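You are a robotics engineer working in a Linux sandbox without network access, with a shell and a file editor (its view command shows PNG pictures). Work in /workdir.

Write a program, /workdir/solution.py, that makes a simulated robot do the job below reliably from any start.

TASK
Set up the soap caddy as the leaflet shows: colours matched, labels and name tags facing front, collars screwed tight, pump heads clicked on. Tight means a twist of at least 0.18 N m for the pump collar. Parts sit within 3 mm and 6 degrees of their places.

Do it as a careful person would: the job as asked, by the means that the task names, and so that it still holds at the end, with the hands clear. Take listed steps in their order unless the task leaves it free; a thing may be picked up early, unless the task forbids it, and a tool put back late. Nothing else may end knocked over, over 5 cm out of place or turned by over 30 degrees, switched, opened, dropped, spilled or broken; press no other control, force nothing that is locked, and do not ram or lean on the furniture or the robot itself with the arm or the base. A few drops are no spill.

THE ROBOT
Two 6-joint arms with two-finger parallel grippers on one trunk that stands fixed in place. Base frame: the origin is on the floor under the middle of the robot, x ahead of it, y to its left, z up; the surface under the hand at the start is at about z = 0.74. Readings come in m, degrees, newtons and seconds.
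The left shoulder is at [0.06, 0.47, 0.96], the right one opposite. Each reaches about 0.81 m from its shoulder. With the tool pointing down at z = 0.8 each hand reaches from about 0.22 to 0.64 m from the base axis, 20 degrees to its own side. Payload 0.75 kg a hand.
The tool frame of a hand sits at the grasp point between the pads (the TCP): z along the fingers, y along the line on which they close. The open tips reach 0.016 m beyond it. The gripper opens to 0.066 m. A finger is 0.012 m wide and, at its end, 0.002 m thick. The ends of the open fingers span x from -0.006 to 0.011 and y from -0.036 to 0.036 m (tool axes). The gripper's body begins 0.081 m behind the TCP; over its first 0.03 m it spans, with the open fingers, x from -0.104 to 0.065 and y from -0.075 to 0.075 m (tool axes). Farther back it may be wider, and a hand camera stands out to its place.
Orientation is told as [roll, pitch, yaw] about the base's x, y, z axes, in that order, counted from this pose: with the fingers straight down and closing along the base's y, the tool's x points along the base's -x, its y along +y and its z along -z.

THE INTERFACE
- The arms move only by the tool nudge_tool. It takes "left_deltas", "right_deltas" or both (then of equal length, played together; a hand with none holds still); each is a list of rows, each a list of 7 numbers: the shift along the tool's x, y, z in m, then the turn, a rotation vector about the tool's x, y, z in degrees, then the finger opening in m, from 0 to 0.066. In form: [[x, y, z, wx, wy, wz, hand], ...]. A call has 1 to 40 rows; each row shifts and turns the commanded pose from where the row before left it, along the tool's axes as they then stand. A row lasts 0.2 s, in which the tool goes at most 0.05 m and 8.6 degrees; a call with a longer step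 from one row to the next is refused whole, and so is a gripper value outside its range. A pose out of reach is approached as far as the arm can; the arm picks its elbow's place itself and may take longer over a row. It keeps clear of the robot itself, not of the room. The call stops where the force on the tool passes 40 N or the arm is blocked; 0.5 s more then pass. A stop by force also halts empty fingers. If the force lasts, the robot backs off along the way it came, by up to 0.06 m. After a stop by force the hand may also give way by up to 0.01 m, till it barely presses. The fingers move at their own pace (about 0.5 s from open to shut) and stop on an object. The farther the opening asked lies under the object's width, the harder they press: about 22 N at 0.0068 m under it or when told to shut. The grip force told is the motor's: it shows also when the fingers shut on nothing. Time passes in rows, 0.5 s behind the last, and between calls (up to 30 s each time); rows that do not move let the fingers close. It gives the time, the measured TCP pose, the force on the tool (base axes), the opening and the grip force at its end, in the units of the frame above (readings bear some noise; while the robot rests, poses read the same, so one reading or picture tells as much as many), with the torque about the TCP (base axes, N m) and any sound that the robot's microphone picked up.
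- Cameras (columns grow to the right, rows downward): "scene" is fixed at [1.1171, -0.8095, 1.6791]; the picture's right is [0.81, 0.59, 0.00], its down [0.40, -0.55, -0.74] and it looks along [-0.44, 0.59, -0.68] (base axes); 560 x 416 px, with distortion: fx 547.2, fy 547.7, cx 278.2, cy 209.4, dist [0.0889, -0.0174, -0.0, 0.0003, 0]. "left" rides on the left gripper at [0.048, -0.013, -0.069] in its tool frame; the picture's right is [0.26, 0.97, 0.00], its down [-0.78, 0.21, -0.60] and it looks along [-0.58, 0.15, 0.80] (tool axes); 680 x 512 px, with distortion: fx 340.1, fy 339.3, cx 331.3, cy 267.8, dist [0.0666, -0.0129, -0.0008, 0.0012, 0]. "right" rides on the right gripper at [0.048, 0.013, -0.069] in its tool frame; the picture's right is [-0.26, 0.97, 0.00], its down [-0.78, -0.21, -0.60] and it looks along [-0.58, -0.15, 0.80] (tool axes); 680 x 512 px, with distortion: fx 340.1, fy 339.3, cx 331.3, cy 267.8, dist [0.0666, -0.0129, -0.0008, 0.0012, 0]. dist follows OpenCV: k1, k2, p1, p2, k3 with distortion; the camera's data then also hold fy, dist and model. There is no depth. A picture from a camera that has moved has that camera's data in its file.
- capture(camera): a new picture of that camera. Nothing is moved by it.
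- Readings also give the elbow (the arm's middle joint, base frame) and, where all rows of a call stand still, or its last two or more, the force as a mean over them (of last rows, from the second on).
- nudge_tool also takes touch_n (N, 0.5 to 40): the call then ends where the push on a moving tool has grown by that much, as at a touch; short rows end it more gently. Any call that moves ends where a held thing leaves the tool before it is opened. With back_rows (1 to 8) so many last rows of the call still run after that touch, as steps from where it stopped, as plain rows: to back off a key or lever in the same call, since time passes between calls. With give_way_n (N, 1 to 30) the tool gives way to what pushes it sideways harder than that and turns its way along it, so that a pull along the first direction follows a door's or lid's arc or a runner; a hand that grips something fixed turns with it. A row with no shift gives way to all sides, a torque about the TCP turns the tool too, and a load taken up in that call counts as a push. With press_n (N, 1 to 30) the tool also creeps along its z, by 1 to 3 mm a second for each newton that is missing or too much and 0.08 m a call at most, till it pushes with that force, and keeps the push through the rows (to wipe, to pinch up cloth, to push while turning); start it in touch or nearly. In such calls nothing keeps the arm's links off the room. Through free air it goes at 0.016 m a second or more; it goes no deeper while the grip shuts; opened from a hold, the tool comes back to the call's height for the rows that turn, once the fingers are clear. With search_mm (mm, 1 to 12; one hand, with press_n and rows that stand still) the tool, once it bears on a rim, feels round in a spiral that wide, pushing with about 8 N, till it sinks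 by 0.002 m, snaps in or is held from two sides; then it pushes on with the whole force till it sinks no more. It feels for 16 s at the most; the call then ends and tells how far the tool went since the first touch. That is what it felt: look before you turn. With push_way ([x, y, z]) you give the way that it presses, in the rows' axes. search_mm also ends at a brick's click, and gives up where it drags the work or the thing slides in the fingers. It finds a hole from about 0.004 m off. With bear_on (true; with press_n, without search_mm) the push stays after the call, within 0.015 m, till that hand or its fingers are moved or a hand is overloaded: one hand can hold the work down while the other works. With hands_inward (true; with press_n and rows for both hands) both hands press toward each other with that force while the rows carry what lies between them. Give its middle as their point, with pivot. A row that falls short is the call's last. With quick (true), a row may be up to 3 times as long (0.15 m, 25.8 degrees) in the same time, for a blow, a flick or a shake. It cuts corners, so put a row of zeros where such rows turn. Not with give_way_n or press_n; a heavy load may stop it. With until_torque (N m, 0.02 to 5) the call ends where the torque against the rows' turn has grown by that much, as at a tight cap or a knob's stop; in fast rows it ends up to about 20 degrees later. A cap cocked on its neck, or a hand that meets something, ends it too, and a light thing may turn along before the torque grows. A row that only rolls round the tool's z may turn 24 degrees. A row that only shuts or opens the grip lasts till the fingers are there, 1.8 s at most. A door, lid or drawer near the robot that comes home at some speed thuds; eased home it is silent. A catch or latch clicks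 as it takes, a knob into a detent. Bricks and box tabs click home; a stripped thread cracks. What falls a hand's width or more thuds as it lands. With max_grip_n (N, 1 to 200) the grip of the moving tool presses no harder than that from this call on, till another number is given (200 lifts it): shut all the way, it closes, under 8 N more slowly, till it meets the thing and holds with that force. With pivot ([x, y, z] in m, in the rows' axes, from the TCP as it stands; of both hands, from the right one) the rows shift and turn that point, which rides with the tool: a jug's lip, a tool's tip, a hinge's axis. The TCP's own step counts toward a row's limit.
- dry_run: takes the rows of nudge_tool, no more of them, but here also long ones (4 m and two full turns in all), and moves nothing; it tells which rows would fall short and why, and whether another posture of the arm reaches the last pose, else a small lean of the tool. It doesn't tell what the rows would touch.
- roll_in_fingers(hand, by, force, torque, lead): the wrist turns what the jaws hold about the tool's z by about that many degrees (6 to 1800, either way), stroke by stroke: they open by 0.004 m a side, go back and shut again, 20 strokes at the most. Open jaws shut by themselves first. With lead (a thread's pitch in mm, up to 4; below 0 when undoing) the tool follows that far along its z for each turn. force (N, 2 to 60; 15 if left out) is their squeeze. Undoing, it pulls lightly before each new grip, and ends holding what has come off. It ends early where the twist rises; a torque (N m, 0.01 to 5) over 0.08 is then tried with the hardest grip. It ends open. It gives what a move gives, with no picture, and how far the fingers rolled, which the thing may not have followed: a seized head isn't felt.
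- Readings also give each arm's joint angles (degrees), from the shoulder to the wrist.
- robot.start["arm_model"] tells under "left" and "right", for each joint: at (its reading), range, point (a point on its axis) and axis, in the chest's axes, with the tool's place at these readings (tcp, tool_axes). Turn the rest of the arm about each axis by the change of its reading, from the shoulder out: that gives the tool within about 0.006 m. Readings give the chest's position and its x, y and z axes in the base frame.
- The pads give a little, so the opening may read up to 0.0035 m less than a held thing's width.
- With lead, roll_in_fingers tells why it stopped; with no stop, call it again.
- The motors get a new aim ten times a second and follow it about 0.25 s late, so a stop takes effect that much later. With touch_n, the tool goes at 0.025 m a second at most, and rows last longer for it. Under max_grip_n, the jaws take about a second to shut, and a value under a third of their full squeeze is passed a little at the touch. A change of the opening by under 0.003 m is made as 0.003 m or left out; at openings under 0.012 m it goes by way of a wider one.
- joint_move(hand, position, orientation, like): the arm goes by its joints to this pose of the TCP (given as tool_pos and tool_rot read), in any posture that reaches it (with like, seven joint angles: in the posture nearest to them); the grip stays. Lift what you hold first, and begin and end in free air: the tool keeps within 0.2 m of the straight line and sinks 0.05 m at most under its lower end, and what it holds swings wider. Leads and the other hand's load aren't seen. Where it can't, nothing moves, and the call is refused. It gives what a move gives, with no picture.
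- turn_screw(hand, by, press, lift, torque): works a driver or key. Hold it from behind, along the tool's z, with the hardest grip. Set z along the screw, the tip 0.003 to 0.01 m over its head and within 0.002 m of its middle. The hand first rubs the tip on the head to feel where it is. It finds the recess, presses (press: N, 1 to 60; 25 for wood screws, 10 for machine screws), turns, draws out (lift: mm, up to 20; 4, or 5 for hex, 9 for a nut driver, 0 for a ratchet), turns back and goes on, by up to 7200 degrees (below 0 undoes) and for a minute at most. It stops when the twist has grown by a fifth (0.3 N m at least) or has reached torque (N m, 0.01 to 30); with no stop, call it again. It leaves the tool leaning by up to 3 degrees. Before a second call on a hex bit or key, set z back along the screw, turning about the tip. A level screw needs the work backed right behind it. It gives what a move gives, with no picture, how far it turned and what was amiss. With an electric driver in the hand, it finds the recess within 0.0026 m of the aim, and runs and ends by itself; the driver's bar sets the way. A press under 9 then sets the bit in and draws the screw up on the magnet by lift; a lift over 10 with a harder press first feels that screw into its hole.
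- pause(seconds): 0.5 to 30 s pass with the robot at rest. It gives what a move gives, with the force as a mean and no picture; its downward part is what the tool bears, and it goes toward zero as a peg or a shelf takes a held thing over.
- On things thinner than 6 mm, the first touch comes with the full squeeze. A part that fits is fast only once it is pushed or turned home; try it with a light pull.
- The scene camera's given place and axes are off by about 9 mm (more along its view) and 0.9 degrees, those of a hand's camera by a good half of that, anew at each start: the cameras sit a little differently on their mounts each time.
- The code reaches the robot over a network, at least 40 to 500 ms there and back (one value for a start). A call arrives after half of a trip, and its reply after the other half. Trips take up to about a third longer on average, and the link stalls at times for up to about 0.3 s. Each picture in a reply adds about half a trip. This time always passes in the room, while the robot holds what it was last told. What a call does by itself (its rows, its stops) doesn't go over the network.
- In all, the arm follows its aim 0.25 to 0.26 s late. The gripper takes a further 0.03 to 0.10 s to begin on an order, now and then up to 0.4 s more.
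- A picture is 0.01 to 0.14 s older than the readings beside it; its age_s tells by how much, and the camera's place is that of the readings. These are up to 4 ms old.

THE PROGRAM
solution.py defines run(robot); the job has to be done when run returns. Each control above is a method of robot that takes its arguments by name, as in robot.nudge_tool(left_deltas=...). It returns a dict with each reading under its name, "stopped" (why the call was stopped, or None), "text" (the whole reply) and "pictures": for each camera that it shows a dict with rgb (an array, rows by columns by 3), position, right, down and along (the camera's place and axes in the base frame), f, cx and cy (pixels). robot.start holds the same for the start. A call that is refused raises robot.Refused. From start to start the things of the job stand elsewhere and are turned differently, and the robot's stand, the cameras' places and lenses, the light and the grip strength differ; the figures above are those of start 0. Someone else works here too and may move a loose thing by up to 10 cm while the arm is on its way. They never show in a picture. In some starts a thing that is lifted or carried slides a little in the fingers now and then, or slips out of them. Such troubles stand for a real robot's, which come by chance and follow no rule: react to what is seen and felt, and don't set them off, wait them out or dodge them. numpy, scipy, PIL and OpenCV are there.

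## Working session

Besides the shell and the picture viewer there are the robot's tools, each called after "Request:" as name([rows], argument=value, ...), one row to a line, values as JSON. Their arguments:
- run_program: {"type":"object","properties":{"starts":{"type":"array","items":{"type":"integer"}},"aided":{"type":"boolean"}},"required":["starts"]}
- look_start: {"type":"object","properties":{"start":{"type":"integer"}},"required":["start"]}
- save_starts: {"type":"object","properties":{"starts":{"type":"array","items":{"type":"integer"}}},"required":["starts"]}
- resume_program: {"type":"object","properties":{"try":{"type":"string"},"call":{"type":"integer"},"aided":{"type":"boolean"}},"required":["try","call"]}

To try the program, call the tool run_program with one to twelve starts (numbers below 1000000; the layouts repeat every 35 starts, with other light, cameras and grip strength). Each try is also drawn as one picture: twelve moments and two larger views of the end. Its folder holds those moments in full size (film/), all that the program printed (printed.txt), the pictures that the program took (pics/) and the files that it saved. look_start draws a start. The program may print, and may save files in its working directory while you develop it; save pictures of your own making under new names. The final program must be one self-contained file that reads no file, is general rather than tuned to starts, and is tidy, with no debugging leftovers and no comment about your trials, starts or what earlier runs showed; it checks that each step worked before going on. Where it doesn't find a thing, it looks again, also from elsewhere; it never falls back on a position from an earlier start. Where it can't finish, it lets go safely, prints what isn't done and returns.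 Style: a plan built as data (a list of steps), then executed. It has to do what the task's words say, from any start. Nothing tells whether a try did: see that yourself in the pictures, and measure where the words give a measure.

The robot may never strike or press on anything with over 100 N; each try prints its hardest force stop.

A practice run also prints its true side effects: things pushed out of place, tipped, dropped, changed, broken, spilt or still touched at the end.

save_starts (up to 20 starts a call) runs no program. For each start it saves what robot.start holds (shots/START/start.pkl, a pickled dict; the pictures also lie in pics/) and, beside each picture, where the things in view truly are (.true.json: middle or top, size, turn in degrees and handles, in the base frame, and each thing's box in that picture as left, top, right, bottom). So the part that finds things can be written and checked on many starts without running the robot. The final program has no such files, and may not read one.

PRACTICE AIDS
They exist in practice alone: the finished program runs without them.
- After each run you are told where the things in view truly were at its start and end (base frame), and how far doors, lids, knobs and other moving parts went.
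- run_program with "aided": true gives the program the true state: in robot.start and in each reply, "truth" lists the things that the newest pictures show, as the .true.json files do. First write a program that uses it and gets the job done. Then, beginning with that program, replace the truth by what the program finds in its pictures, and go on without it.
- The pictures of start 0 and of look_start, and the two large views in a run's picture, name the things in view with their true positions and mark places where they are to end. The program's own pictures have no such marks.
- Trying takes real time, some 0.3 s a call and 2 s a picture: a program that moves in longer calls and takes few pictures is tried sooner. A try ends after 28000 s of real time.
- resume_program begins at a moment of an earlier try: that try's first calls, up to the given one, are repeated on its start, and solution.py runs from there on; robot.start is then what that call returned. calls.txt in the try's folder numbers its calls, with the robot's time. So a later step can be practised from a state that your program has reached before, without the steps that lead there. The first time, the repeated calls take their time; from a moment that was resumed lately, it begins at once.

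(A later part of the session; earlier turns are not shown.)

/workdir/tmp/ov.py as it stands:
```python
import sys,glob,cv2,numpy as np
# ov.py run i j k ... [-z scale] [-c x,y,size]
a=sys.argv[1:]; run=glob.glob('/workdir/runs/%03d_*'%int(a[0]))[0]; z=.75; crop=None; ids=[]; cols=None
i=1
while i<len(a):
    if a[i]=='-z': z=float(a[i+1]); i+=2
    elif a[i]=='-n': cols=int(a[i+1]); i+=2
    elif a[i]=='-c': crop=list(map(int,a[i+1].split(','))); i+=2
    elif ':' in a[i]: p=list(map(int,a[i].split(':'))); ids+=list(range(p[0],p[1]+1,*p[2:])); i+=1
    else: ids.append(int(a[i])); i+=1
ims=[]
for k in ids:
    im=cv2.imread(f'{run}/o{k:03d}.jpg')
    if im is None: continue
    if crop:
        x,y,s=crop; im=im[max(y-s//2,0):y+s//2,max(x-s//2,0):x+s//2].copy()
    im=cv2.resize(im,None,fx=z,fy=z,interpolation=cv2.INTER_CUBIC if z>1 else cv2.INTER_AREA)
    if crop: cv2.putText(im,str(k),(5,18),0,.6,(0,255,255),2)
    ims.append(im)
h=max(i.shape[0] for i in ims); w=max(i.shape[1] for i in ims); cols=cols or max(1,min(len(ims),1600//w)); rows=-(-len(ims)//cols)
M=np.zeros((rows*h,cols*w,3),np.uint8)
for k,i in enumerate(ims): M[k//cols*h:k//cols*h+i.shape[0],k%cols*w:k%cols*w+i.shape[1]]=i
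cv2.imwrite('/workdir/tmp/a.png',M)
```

Request:
run_program(starts=[7], aided=true)

```text
start 7: the program ran to its end; ended at 574 s after 320 calls; force stops 0; side effects: sc collar0 is still touched; picture: runs/034_start7/film.png
truly, at the start (base frame, m): square pump bottle middle [0.429, -0.317, 0.803], turned 98.0 degrees; name tag middle [0.524, -0.232, 0.762], turned 90.0 degrees; dip tube pump middle [0.41, 0.191, 0.819], turned 90.0 degrees; lock clip middle [0.605, -0.403, 0.75], turned 90.0 degrees; square pump bottle middle [0.429, -0.232, 0.803], turned 84.0 degrees; name tag middle [0.523, -0.402, 0.762], turned 90.0 degrees; dip tube pump middle [0.41, 0.263, 0.819], turned 90.0 degrees; lock clip middle [0.606, -0.318, 0.75], turned 90.0 degrees; square pump bottle middle [0.428, -0.402, 0.803], turned 94.0 degrees; name tag middle [0.524, -0.317, 0.762], turned 90.0 degrees; dip tube pump middle [0.411, 0.335, 0.819], turned 90.0 degrees; lock clip middle [0.606, -0.233, 0.75], turned 90.0 degrees; pump collar middle [0.507, 0.178, 0.752], turned 90.0 degrees; press-on pump head middle [0.6, 0.181, 0.754], turned 105.0 degrees; pump collar middle [0.507, 0.263, 0.752], turned 90.0 degrees; press-on pump head middle [0.601, 0.26, 0.754], turned 80.0 degrees
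truly, at the end (base frame, m): square pump bottle middle [0.428, -0.104, 0.807], turned 89.0 degrees; name tag middle [0.473, -0.105, 0.778], turned 89.0 degrees; dip tube pump middle [0.428, -0.104, 0.827], turned 149.0 degrees; lock clip middle [0.606, -0.403, 0.75], turned 90.0 degrees; square pump bottle middle [0.429, -0.032, 0.807], turned 88.0 degrees; name tag middle [0.474, -0.033, 0.778], turned 89.0 degrees; dip tube pump middle [0.429, -0.032, 0.827], turned 122.0 degrees; lock clip middle [0.607, -0.318, 0.75], turned 90.0 degrees; square pump bottle middle [0.431, 0.04, 0.807], turned 89.0 degrees; name tag middle [0.476, 0.039, 0.778], turned 89.0 degrees; dip tube pump middle [0.431, 0.04, 0.827], turned -91.0 degrees; lock clip middle [0.607, -0.233, 0.75], turned 90.0 degrees; pump collar middle [0.429, -0.032, 0.872], turned 142.0 degrees; press-on pump head middle [0.599, 0.181, 0.754], turned 105.0 degrees; pump collar middle [0.507, 0.263, 0.752], turned 90.0 degrees; press-on pump head middle [0.6, 0.26, 0.754], turned 80.0 degrees
07  0.12  0.16  0.15 -0.  ] truth-belief [0.73 0.37 0.11] 289
SAVED spump call 289
== collar left lean 24 az 45 up w31.0 cost 0.33 [-42.1   -4.73 114.8 ]
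   look 94 sighted tool [ 0.19 -0.11 -0.26  0.03 -0.04 -0.05] l  0.1s
   look 95 sighted tool [ 0.19  0.11 -0.01  0.07 -0.01  0.1 ] l  0.1s
   look 96 take tool [-0.15  0.2  -0.01  0.06  0.06  0.01] l  0.1s
   look 97 held [0.8, 0.76, 0.72] [-0.01 -0.04 -0.64  0.15 -0.64 -0.62]
   look 98 held [0.82, 0.77, 0.73] [-0.11 -0.1  -0.88  0.34 -1.08 -0.69]
   look 99 line_up tool [-0.42  0.29 -1.33  0.13  0.12 -0.  ] l caddy:0.76 collar:0.88 0.3s
      own [-1.58 -0.57 50.56  0.45  0.25 -0.4 ] [-0.15 -0.15 -1.02  0.5  -1.45 -0.48] truth-belief [ 0.09  0.58 -0.39]
   look 100 line_up tool [ 0.05 -0.08  0.   -0.03  0.07 -0.07] r caddy:0.75 collar:0.92 0.3s
      obs [-1.61 -0.94 49.21 -0.42 -0.07 -0.37] [-0.31 -0.06  0.33  0.58 -0.58 -0.46] truth-belief [0.12 0.96 0.97]
SAVED scollar call 306
   look 101 run tool [-0.12 -0.1  -0.07 -0.01  0.02  0.03] r caddy:0.76 collar:0.88 0.3s
25 [ 1.42  0.21 25.52 -0.65 -0.37  0.19] truth-belief [0.13 0.82 0.64] t=559.6 F=[-2.4  3.1  1.4] M=[-0.03 -0.05  0.03] w=30.7/27.1
   look 102 run tool [ 0.02 -0.03 -0.03  0.01  0.   -0.01] r caddy:0.75 collar:0.87 0.3s
18 [ 0.39  0.36 17.59  0.05 -0.06 -0.  ] truth-belief [0.11 0.74 0.57] t=561.9 F=[-4.4  4.7 -0.5] M=[-0.08 -0.03  0.03] w=30.7/26.8
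   look 103 run tool [-0.08 -0.1  -0.04  0.    0.02  0.03] r caddy:0.75 collar:0.85 0.3s
14 [ 0.39 -0.5  15.39 -0.14 -0.17  0.05] truth-belief [0.12 1.58 0.77] t=564.0 F=[-0.1 -1.1  1.7] M=[ 0.1   0.02 -0.08] w=30.7/26.9
   look 104 run tool [ 0.03 -0.06 -0.    0.02 -0.    0.  ] r caddy:0.75 collar:0.96 0.3s
11 [-0.06 -0.73 11.38 -0.3  -0.31 -0.13] truth-belief [0.56 1.76 0.76] t=566.3 F=[ 0.4 -1.8  1.7] M=[ 0.1   0.04 -0.03] w=30.7/27.0
   look 105 run tool [-0.   -0.11 -0.13  0.    0.03 -0.02] r caddy:0.75 collar:0.95 pump:0.42 0.5s
8 [ 0.08 -0.11  9.38 -0.05 -0.14 -0.33] truth-belief [ 0.35  2.16 -0.24] t=568.4 F=[-4.6  5.1  0.1] M=[-0.1  -0.16  0.07] w=30.7/26.9
   look 106 run tool [-0.08 -0.1  -0.07  0.01  0.02  0.02] r caddy:0.76 collar:0.90 0.3s
5 [-0.32 -3.29  8.69 -0.72 -0.44 -0.  ] truth-belief [0.83 3.22 0.45] t=570.9 F=[ 1.3 -2.9  6.5] M=[0.02 0.09 0.02] w=30.5/26.8
   look 107 run tool [-0.05 -0.05 -0.02  0.01  0.01  0.01] r caddy:0.76 collar:0.90 0.3s
2 [-0.1  -3.84  8.49 -1.07 -0.62  0.22] truth-belief [0.62 2.71 0.64] t=573.2 F=[ 2.5 -3.2  8.6] M=[0.   0.09 0.01] w=30.4/26.8
```

```bash
cd /workdir; grep "==\|seated\|caddy miss\|drag\|lean \[\|home\|SAVED\|!" runs/034_start7/printed.txt | cut -c1-160; python3 tmp/ov.py 34 96 99 100 107 -z 1.0 -n 2
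```

```text
   caddy miss [-54.3  -12.48   0.03  -0.01   0.03  -0.39]
   drag right [-10.  -7.  34.] [-10.46  -0.     0.  ] [-54.43 -11.87   0.  ] predicted [-0.08  0.56 -0.1   0.05 -0.06  0.73]
   caddy miss [-12.52  -4.26   0.14  -0.05   0.09   8.5 ]
   drag left [-10.  79.  34.] [-14.2 -20.5   0. ] [-18.67 -11.32   0.  ] predicted [ 0.55 -0.22 -0.18  0.08 -0.19  0.59]
   caddy miss [ 5.74  4.76  0.18 -0.06  0.17  0.75]
SAVED s0 call 54
== purple tag right lean 30 az 271 down w4.2 cost 0.97 [ 5.23 66.75 20.  ]
      lean [-0.88 -0.1   5.11  2.1  -0.81  0.31]
      home [ 0.56  1.42 -0.22 -0.93  0.62 -0.14] t=143.8 F=[-0.3 -1.7  9.6] M=[-0.01  0.1   0.08] w=2.9/26.9
   seated [ 0.14  0.16  0.   -0.    0.01 -0.2 ] truth-belief [0.22 0.04 0.21] 81
== orange tag right lean 12 az 270 up w4.2 cost 0.23 [ 4.06 -5.91 19.8 ]
      lean [ 0.82 -1.    4.24  2.05 -1.12  0.07]
      home [ 1.09 -2.86  0.22 -4.87 -0.57  0.61] t=191.4 F=[-6.1 -6.5  7.9] M=[-0.06 -0.05 -0.01] w=2.9/27.5
   seated [ 0.26  0.23 -0.   -0.    0.01 -0.05] truth-belief [-0.18 -0.85  0.4 ] 108
== teal tag right lean 0 az 168 down w4.2 cost 0.01 [  2.58 -77.09  19.6 ]
      lean [-0.26 -0.64  4.35  2.03 -0.66  0.26]
      home [ 0.23 -0.15  0.39  0.02  0.02 -0.24] t=230.5 F=[-1.4 -2.5  5.1] M=[-0.11  0.05  0.  ] w=2.9/27.2
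   seated [ 0.12  0.15 -0.   -0.    0.   -0.39] truth-belief [ 0.66 -0.82  0.46] 134
SAVED stag call 134
== purple bottle right lean 24 az 259 up w23.4 cost 0.35 [-40.88  67.57   7.55]
      lean [-0.45 -3.56 16.94  1.54 -1.82  0.23]
      home [ 1.9  -2.6   0.25 -0.6  -1.23 -0.93] t=282.3 F=[ 0.  -0.2  4.2] M=[-0.02 -0.03  0.01] w=22.7/27.0
   seated [ 0.03 -0.25 -0.01  0.01 -0.01 -0.23] truth-belief [0.06 0.08 0.09] 160
== orange bottle right lean 12 az 264 up w23.4 cost 0.09 [-41.8   -4.83   7.44]
      lean [-0.84 -4.29 15.45  1.36 -1.23 -0.09]
      home [ 0.58  0.57  0.16  0.72  0.05 -0.27] t=325.4 F=[-4.3 -3.8  7. ] M=[ 0.   -0.2  -0.06] w=22.1/27.0
   seated [ 0.24  0.16  0.   -0.01  0.01 -0.03] truth-belief [ 0.3  -0.    0.17] 186
== teal bottle right lean 0 az 225 down w23.4 cost 0.01 [-42.8  -77.1    7.26]
      lean [-2.46 -2.02 15.    1.55 -1.37  0.08]
      home [ 0.44  1.43  0.44  0.65 -0.   -0.65] t=373.7 F=[-5.4 -4.1  6.5] M=[-0.17  0.04 -0.05] w=23.0/26.7
   seated [ 0.24  0.34 -0.01 -0.01  0.02 -0.18] truth-belief [ 0.26 -0.16  0.27] 213
SAVED sbottle call 213
== pump left lean 42 az 60 down w13.2 cost 1.22 [-42.22 -76.74  14.74]
      home [ 0.53  0.03  0.45  0.24 -0.24 -0.04] t=427.5 F=[-4.1  5.5  8.3] M=[0.02 0.02 0.01] w=11.6/26.6
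   seated [-0.08 -0.09  0.04 -0.2  -0.23 -0.  ] truth-belief [0.71 0.32 0.25] 240
== pump left lean 30 az 74 up w13.2 cost 0.62 [-41.94  -4.53  15.1 ]
      home [-1.19 -0.24  0.89 -0.02  0.04  0.21] t=468.0 F=[ 1.5 -2.7  7.8] M=[-0.24 -0.17  0.06] w=11.5/28.0
   seated [-0.45 -0.03  0.12 -0.03 -0.24  0.  ] truth-belief [ 0.37 -0.28  0.25] 263
== pump left lean 18 az 285 up w13.2 cost 0.31 [-40.87  66.76  15.16]
      home [-0.03  0.87  0.6   0.36 -0.28 -0.23] t=519.4 F=[-2.2  2.3  6.2] M=[-0.1  -0.04 -0.01] w=11.5/26.9
   seated [-0.08 -0.07  0.12  0.16  0.15 -0.  ] truth-belief [0.73 0.37 0.11] 289
SAVED spump call 289
== collar left lean 24 az 45 up w31.0 cost 0.33 [-42.1   -4.73 114.8 ]
SAVED scollar call 306
```

View /workdir/tmp/a.png

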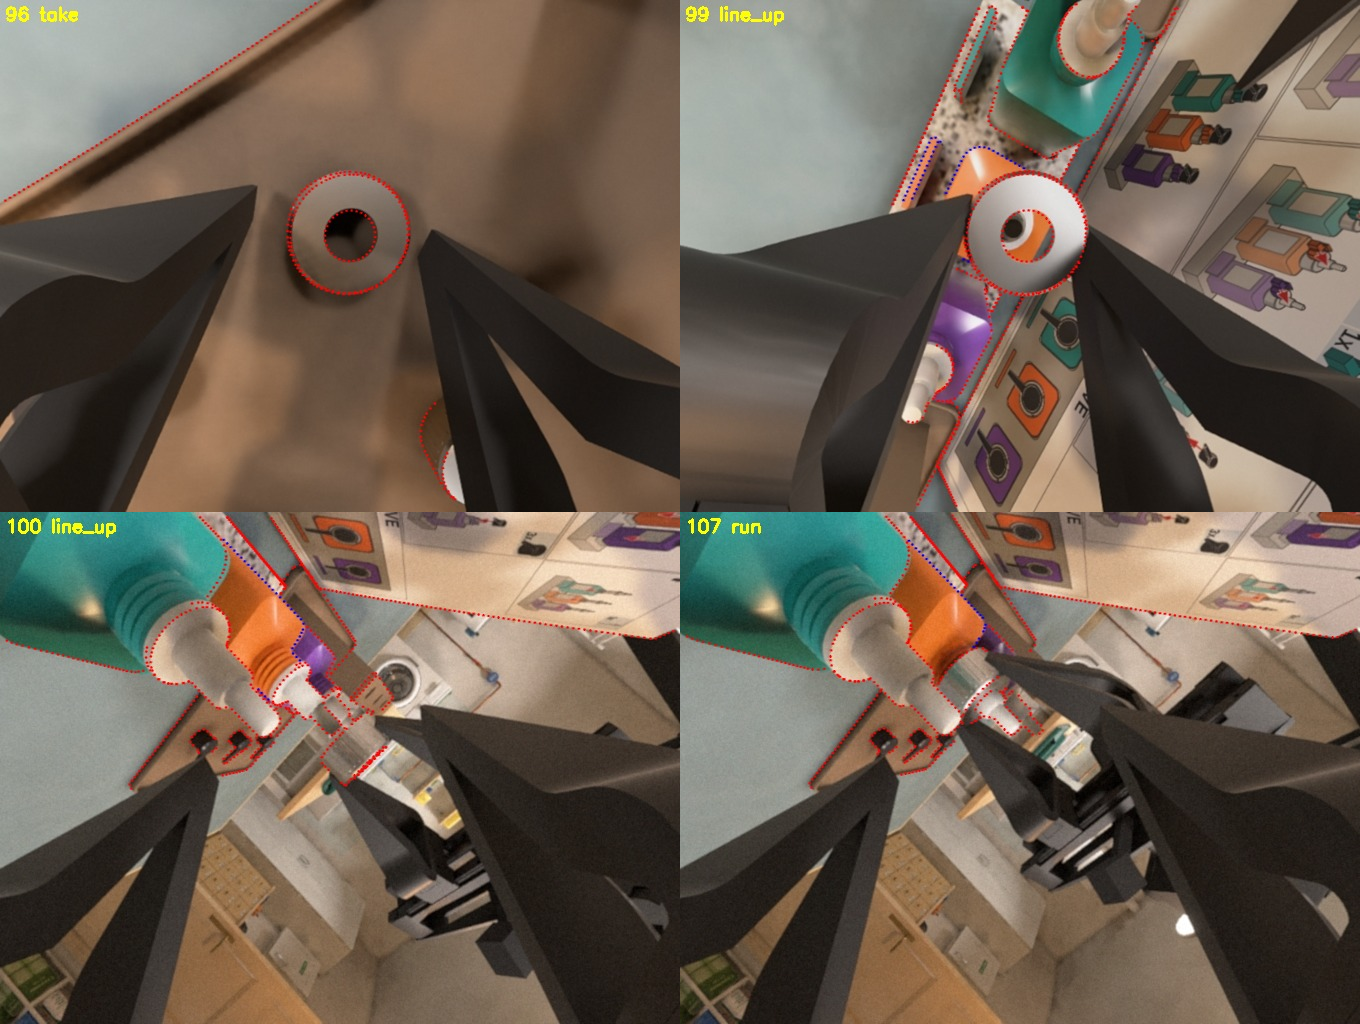

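```bash
cd /workdir; wc -l dev/*.py; cat build.sh; cat dev/a_geo.py dev/b_pic.py
```

```text
  177 dev/a_geo.py
  132 dev/b_pic.py
  188 dev/c_belief.py
  168 dev/d_kin.py
   69 dev/e_parts.py
  217 dev/f_arm.py
   81 dev/g_room.py
  120 dev/h_cell.py
  112 dev/i_holds.py
  243 dev/k_hands.py
   70 dev/m_job.py
  105 dev/x_dbg.py
 1682 total
#!/bin/bash
# build.sh [experiment file]
cd /workdir
if [ -n "$1" ]; then cat dev/[a-w]_*.py dev/x_dbg.py $1 > solution.py; else cat dev/[a-w]_*.py > solution.py; fi
python3 -m py_compile solution.py
"""Sets up the soap caddy with two arms.

Lengths are in millimetres. The world's frame lies on the table between the two trays, with x toward
the caddy's front. Every picture is matched against models of the parts and of the fingers, and one
Kalman filter keeps the poses of the parts and the calibration of the arms.
"""
import itertools
from collections import Counter, namedtuple

import cv2
import numpy as np
from scipy.linalg import block_diag
from scipy.spatial.distance import cdist
from scipy.spatial.transform import Rotation

# ---------------------------------------------------------------------- poses

UP = np.array([0.0, 0.0, 1.0])


def spin(vector):
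    return cv2.Rodrigues(np.asarray(vector, float))[0]


def spin_of(matrix):
    return Rotation.from_matrix(matrix).as_rotvec()


def about(axis, degrees):
    return spin(np.eye(3)["xyz".index(axis)] * np.radians(degrees))


def pose(place=(0, 0, 0), axes=np.eye(3)):
    result = np.eye(4)
    result[:3, :3], result[:3, 3] = axes, place
    return result


def upright(x, y, z, yaw=0.0):
    return pose((x, y, z), about("z", yaw))


def inverse(frame):
    return pose(-frame[:3, :3].T @ frame[:3, 3], frame[:3, :3].T)


def carry(frame, points):
    return np.asarray(points) @ frame[:3, :3].T + frame[:3, 3]


def raised(frame, height):
    return pose(height * UP) @ frame


def yaw_of(frame):
    return np.degrees(np.arctan2(frame[1, 0], frame[0, 0]))


def tilt_of(frame):
    return np.degrees(np.arccos(np.clip(frame[2, 2], -1, 1)))


def size(vector):
    return float(np.linalg.norm(vector))


def unit(vectors):
    vectors = np.asarray(vectors, float)
    return vectors / np.maximum(np.linalg.norm(vectors, axis=-1, keepdims=True), 1e-12)


def shifted(frame, step):
    """The frame after a step: a shift, and a turn about its own origin."""
    return pose(frame[:3, 3] + step[:3], spin(step[3:]) @ frame[:3, :3])


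def step_between(start, end):
    return np.r_[end[:3, 3] - start[:3, 3], spin_of(end[:3, :3] @ start[:3, :3].T)]


def lever(origin, point):
    """Turns a step about an origin into the same step about another point."""
    matrix = np.eye(6)
    matrix[:3, 3:] = np.cross(np.eye(3), point - origin).T
    return matrix


def spread(shift, turn):
    """The covariance of a step from its doubts in millimetres and in degrees."""
    return np.diag(np.r_[np.broadcast_to(shift, 3), np.radians(np.broadcast_to(turn, 3))] ** 2)


# ---------------------------------------------------------------------- shapes

def rounded(half_x, half_y, radius, z, x=0.0, y=0.0):
    """A rounded rectangle of 32 points, anticlockwise; a circle if all three sizes agree."""
    quarter = np.repeat(np.arange(4), 8)
    is_circle = radius >= max(half_x, half_y)
    angle = np.pi / 2 * (quarter + np.tile((np.arange(8) + 0.5) / 8 if is_circle else np.arange(8) / 7, 4))
    return np.c_[x + np.array([1, -1, -1, 1])[quarter] * (half_x - radius) + radius * np.cos(angle),
                 y + np.array([1, 1, -1, -1])[quarter] * (half_y - radius) + radius * np.sin(angle),
                 np.full(32, z)]


def circle(radius, z):
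    return rounded(radius, radius, radius, z)


def turned(*profile):
    return [circle(radius, z) for radius, z in profile]


def prism(corners, low, high):
    return [np.c_[corners, np.full(len(corners), z)] for z in (low, high)]


def box(x0, x1, y0, y1, z0, z1):
    return prism([(x1, y1), (x0, y1), (x0, y0), (x1, y0)], z0, z1)


def facing(ring):
    return unit(np.cross(ring - ring.mean(0), np.roll(ring, -1, axis=0) - ring.mean(0)).sum(0))


class Shape:
    """Convex solids, each a stack of rings, and flat marks such as the rims of holes.

    A mark is a ring and a sign: 1 if its inside is the brighter side, -1 if it is the darker, else 0.
    """

    def __init__(self, solids, marks=(), creases=False):
        edges, planes, self.first_plane = [], [], []
        self.solids = [np.array(rings, float) for rings in solids]
        for rings in self.solids:
            after = np.roll(rings, -1, axis=1)
            sides = unit(np.cross(after[:-1] - rings[1:], after[1:] - rings[:-1]))
            low, high = facing(rings[0]), facing(rings[-1])
            faces = np.concatenate([np.broadcast_to(-low, (1,) + rings[0].shape), sides,
                                    np.broadcast_to(high, (1,) + rings[0].shape)])
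            edges.append(np.stack([rings, after, faces[:-1], faces[1:]], -2).reshape(-1, 4, 3))
            edges.append(np.stack([rings[:-1], rings[1:], sides, np.roll(sides, 1, 1)], -2).reshape(-1, 4, 3))
            normals = np.unique(np.vstack([-low, sides.reshape(-1, 3), high]).round(6), axis=0)
            self.first_plane.append(sum(map(len, planes)))
            planes.append(np.c_[normals, (normals @ rings.reshape(-1, 3).T).max(1)])
        signs = [np.zeros(sum(map(len, edges)))]
        for ring, sign in marks:
            face = np.broadcast_to(facing(ring), ring.shape)
            edges.append(np.stack([ring, np.roll(ring, -1, axis=0), face, face], -2))
            signs.append(np.full(len(ring), sign))
        self.start, self.end, self.face_a, self.face_b = np.concatenate(edges).transpose(1, 0, 2)
        self.sign = np.concatenate(signs)
        self.is_mark = np.arange(len(self.sign)) >= len(signs[0])
        self.is_line = self.is_mark | (creases & ((self.face_a * self.face_b).sum(1) < 0.5))
        self.planes = np.vstack(planes)
        self.middle = (self.start.min(0) + self.start.max(0)) / 2
        self.radius = np.linalg.norm(self.start - self.middle, axis=1).max()

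    def hides(self, points, eye, grow):
        """Which points lie in or behind the grown shape, seen from the eye (all in its own frame)."""
        way = points - eye
        nearest = np.clip(way @ (self.middle - eye) / (way * way).sum(1), 0, 1)
        close = np.linalg.norm(eye + nearest[:, None] * way - self.middle, axis=1) < self.radius + 3
        hidden = np.zeros(len(points), bool)
        if close.any():
            gap = self.planes[:, 3] + grow - self.planes[:, :3] @ eye
            rate = way[close] @ self.planes[:, :3].T
            rate[np.abs(rate) < 1e-9] = 1e-9
            when = gap / rate
            enter = np.maximum.reduceat(np.where(rate < 0, when, 0), self.first_plane, axis=1)
            leave = np.minimum.reduceat(np.where(rate > 0, when, 1), self.first_plane, axis=1)
            hidden[close] = (enter < leave).any(1)
        return hidden

    def distance(self, points):
        """About how far points lie outside the shape; negative inside."""
        beyond = points @ self.planes[:, :3].T - self.planes[:, 3]
        return np.maximum.reduceat(beyond, self.first_plane, axis=1).min(1)


# ---------------------------------------------------------------------- pictures

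BRIGHT = np.array([1.0, 0.0, 0.0])


class View:
    """A picture and its lens, prepared for measuring edges."""

    def __init__(self, picture):
        self.rgb = np.ascontiguousarray(picture["rgb"])
        self.size = np.array(self.rgb.shape[1::-1])
        self.focal = np.array([picture["f"], picture.get("fy", picture["f"])])
        self.centre = np.array([picture["cx"], picture["cy"]])
        self.dist = np.array(picture.get("dist", np.zeros(5)), float)
        u, _, v = np.linalg.svd(np.array([picture["right"], picture["down"], picture["along"]]).T)
        self.stated = pose(1000 * np.array(picture["position"]), u @ v)
        log = np.log(cv2.GaussianBlur(self.rgb.astype(np.float32), (0, 0), 0.7) + 30)
        red, green, blue = log.transpose(2, 0, 1)
        self.tones = np.dstack([(red + green + blue) / 3, red - green, blue - green])
        self.slopes = {}

    def project(self, points):
        """Pixels of points given in the camera's frame."""
        flat = np.clip(points[..., :2] / np.maximum(points[..., 2:], 0.1), -1.4, 1.4)
        x, y = flat[..., 0], flat[..., 1]
        k1, k2, p1, p2, k3 = self.dist
        r2 = x * x + y * y
        gain = 1 + r2 * (k1 + r2 * (k2 + r2 * k3))
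        return self.centre + self.focal * np.stack([x * gain + 2 * p1 * x * y + p2 * (r2 + 2 * x * x),
                                                    y * gain + p1 * (r2 + 2 * y * y) + 2 * p2 * x * y], -1)

    def rays(self, pixels):
        """Directions of pixels in the camera's frame."""
        matrix = np.array([[self.focal[0], 0, self.centre[0]], [0, self.focal[1], self.centre[1]], [0, 0, 1]])
        flat = cv2.undistortPoints(np.array(pixels, float).reshape(-1, 1, 2), matrix, self.dist).reshape(-1, 2)
        return np.c_[flat, np.ones(len(flat))]

    def shows(self, pixels, border=3):
        return ((pixels > border) & (pixels < self.size - 1 - border)).all(-1)

    def slope(self, blur):
        """Gradients of the three tones along columns and rows, at a scale."""
        if blur not in self.slopes:
            soft = cv2.GaussianBlur(self.tones, (0, 0), blur)
            self.slopes[blur] = [cv2.Sobel(soft, cv2.CV_32F, *order) * blur / 8 for order in ((1, 0), (0, 1))]
        return self.slopes[blur]


def sample(image, pixels):
    flat = pixels.reshape(-1, pixels.shape[-2], 2).astype(np.float32)
    return cv2.remap(image, flat[..., 0], flat[..., 1], cv2.INTER_LINEAR,
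                     borderMode=cv2.BORDER_REPLICATE).reshape(pixels.shape[:-1] + (3,))


class Outline:
    """Points on the edges of a shape that a view shows, with each edge's normal in the picture."""

    def __init__(self, view, shape, tone, frame, screens=(), spacing=4.0, border=3):
        """tone: in what the shape stands out, or None; frame: the shape in the camera's frame;
        screens: (shape, frame, margin) of what may hide it."""
        eye = inverse(frame)[:3, 3]
        sight = eye - shape.start
        front_a, front_b = (shape.face_a * sight).sum(1) > 0, (shape.face_b * sight).sum(1) > 0
        edge = np.flatnonzero((front_a != front_b) | (front_a & shape.is_line))
        ends = [view.project(carry(frame, corners[edge])) for corners in (shape.start, shape.end)]
        marks = np.floor(np.cumsum(np.r_[0.5, np.linalg.norm(ends[1] - ends[0], axis=1) / spacing])).astype(int)
        count = np.diff(marks)
        pick = np.repeat(np.arange(len(edge)), count)
        along = (np.arange(len(pick)) - marks[pick] + 0.5) / np.maximum(count[pick], 1)
        edge = edge[pick]
        run = (shape.end - shape.start)[edge]
        points = shape.start[edge] + along[:, None] * run
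        seen = carry(frame, points)
        keep = (seen[:, 2] > 15) & view.shows(view.project(seen), border)
        keep[keep] = ~shape.hides(points[keep], eye, -0.2)
        is_rim = (front_a != front_b)[edge]
        outward = unit(np.cross(run, points - eye))
        bulge = np.where(shape.is_mark[edge, None], np.cross(run, shape.face_a[edge]),
                         (shape.face_a + shape.face_b)[edge])
        outward *= np.where((outward * bulge).sum(1) < 0, -1, 1)[:, None]
        rim = keep & is_rim
        keep[rim] = ~shape.hides(eye + 3 * (points + 0.5 * outward - eye)[rim], eye, 0.0)
        for screen, screen_frame, margin in screens:
            if keep.any():
                back = inverse(screen_frame)
                keep[keep] = ~screen.hides(carry(back, seen[keep]), back[:3, 3], margin)
        self.view, self.seen, self.origin = view, seen[keep], frame[:3, 3]
        self.pixels = view.project(self.seen)
        flow = np.stack([view.project(self.seen + 0.01 * axis) - self.pixels for axis in np.eye(3)], -1) / 0.01
        normals = unit(np.einsum("nij,nj->ni", flow, run[keep] @ frame[:3, :3].T))[:, ::-1] * [1, -1]
        gain = np.einsum("ni,nij,nj->n", normals, flow, outward[keep] @ frame[:3, :3].T)
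        self.normals = normals * np.where(gain < 0, -1, 1)[:, None]
        self.flow = np.concatenate([flow, np.cross((self.seen - self.origin)[:, None], flow)], -1)
        self.pull = np.einsum("ni,nij->nj", self.normals, self.flow)
        self.tone = shape.sign[edge[keep], None] * BRIGHT
        if tone is not None:
            self.tone[is_rim[keep]] = tone

    def __len__(self):
        return len(self.seen)

    def strength(self, slope):
        """How well slopes of the tones (..., point, tone), taken outward, suit each edge."""
        signed = np.maximum(-(slope * self.tone).sum(-1), 0)
        return np.where(self.tone.any(1), signed, np.sqrt((slope * slope).sum(-1)))

    def peaks(self, reach):
        """The edges found across each point: their offsets in pixels and their weights (else zero)."""
        lines = self.pixels + np.arange(-reach - 1, reach + 2)[:, None, None] * self.normals
        tangent = self.normals[:, ::-1] * [1, -1]
        tones = np.mean([sample(self.view.tones, lines + k * tangent) for k in (-2, -1, 0, 1, 2)], axis=0)
        strength = self.strength((tones[2:] - tones[:-2]) / 2).T
        left, mid, right = strength[:, :-2], strength[:, 1:-1], strength[:, 2:]
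        found = (mid > left) & (mid >= right) & (mid > 0.012)
        shift = 0.5 * (left - right) / np.where(found, left - 2 * mid + right, -1)
        return (np.arange(1 - reach, reach) + np.where(found, shift, 0),
                np.where(found, mid * mid / (mid * mid + 0.04 ** 2), 0))

    def match(self, tolerance=1.5):
        """The share of the outline that the picture bears out."""
        if not len(self):
            return 0.0
        offsets, weights = self.peaks(4)
        return float((np.minimum(2 * weights, 1) * (np.abs(offsets) < tolerance)).max(1).mean())

    def scores(self, pixels, blur):
        """How many of the outline's points lie on edges, for each of several sets of pixels."""
        across, down = (sample(image, pixels) for image in self.view.slope(blur))
        strength = self.strength(across * self.normals[:, :1] + down * self.normals[:, 1:])
        return (strength / (strength + 0.06) * self.view.shows(pixels)).sum(-1)
```

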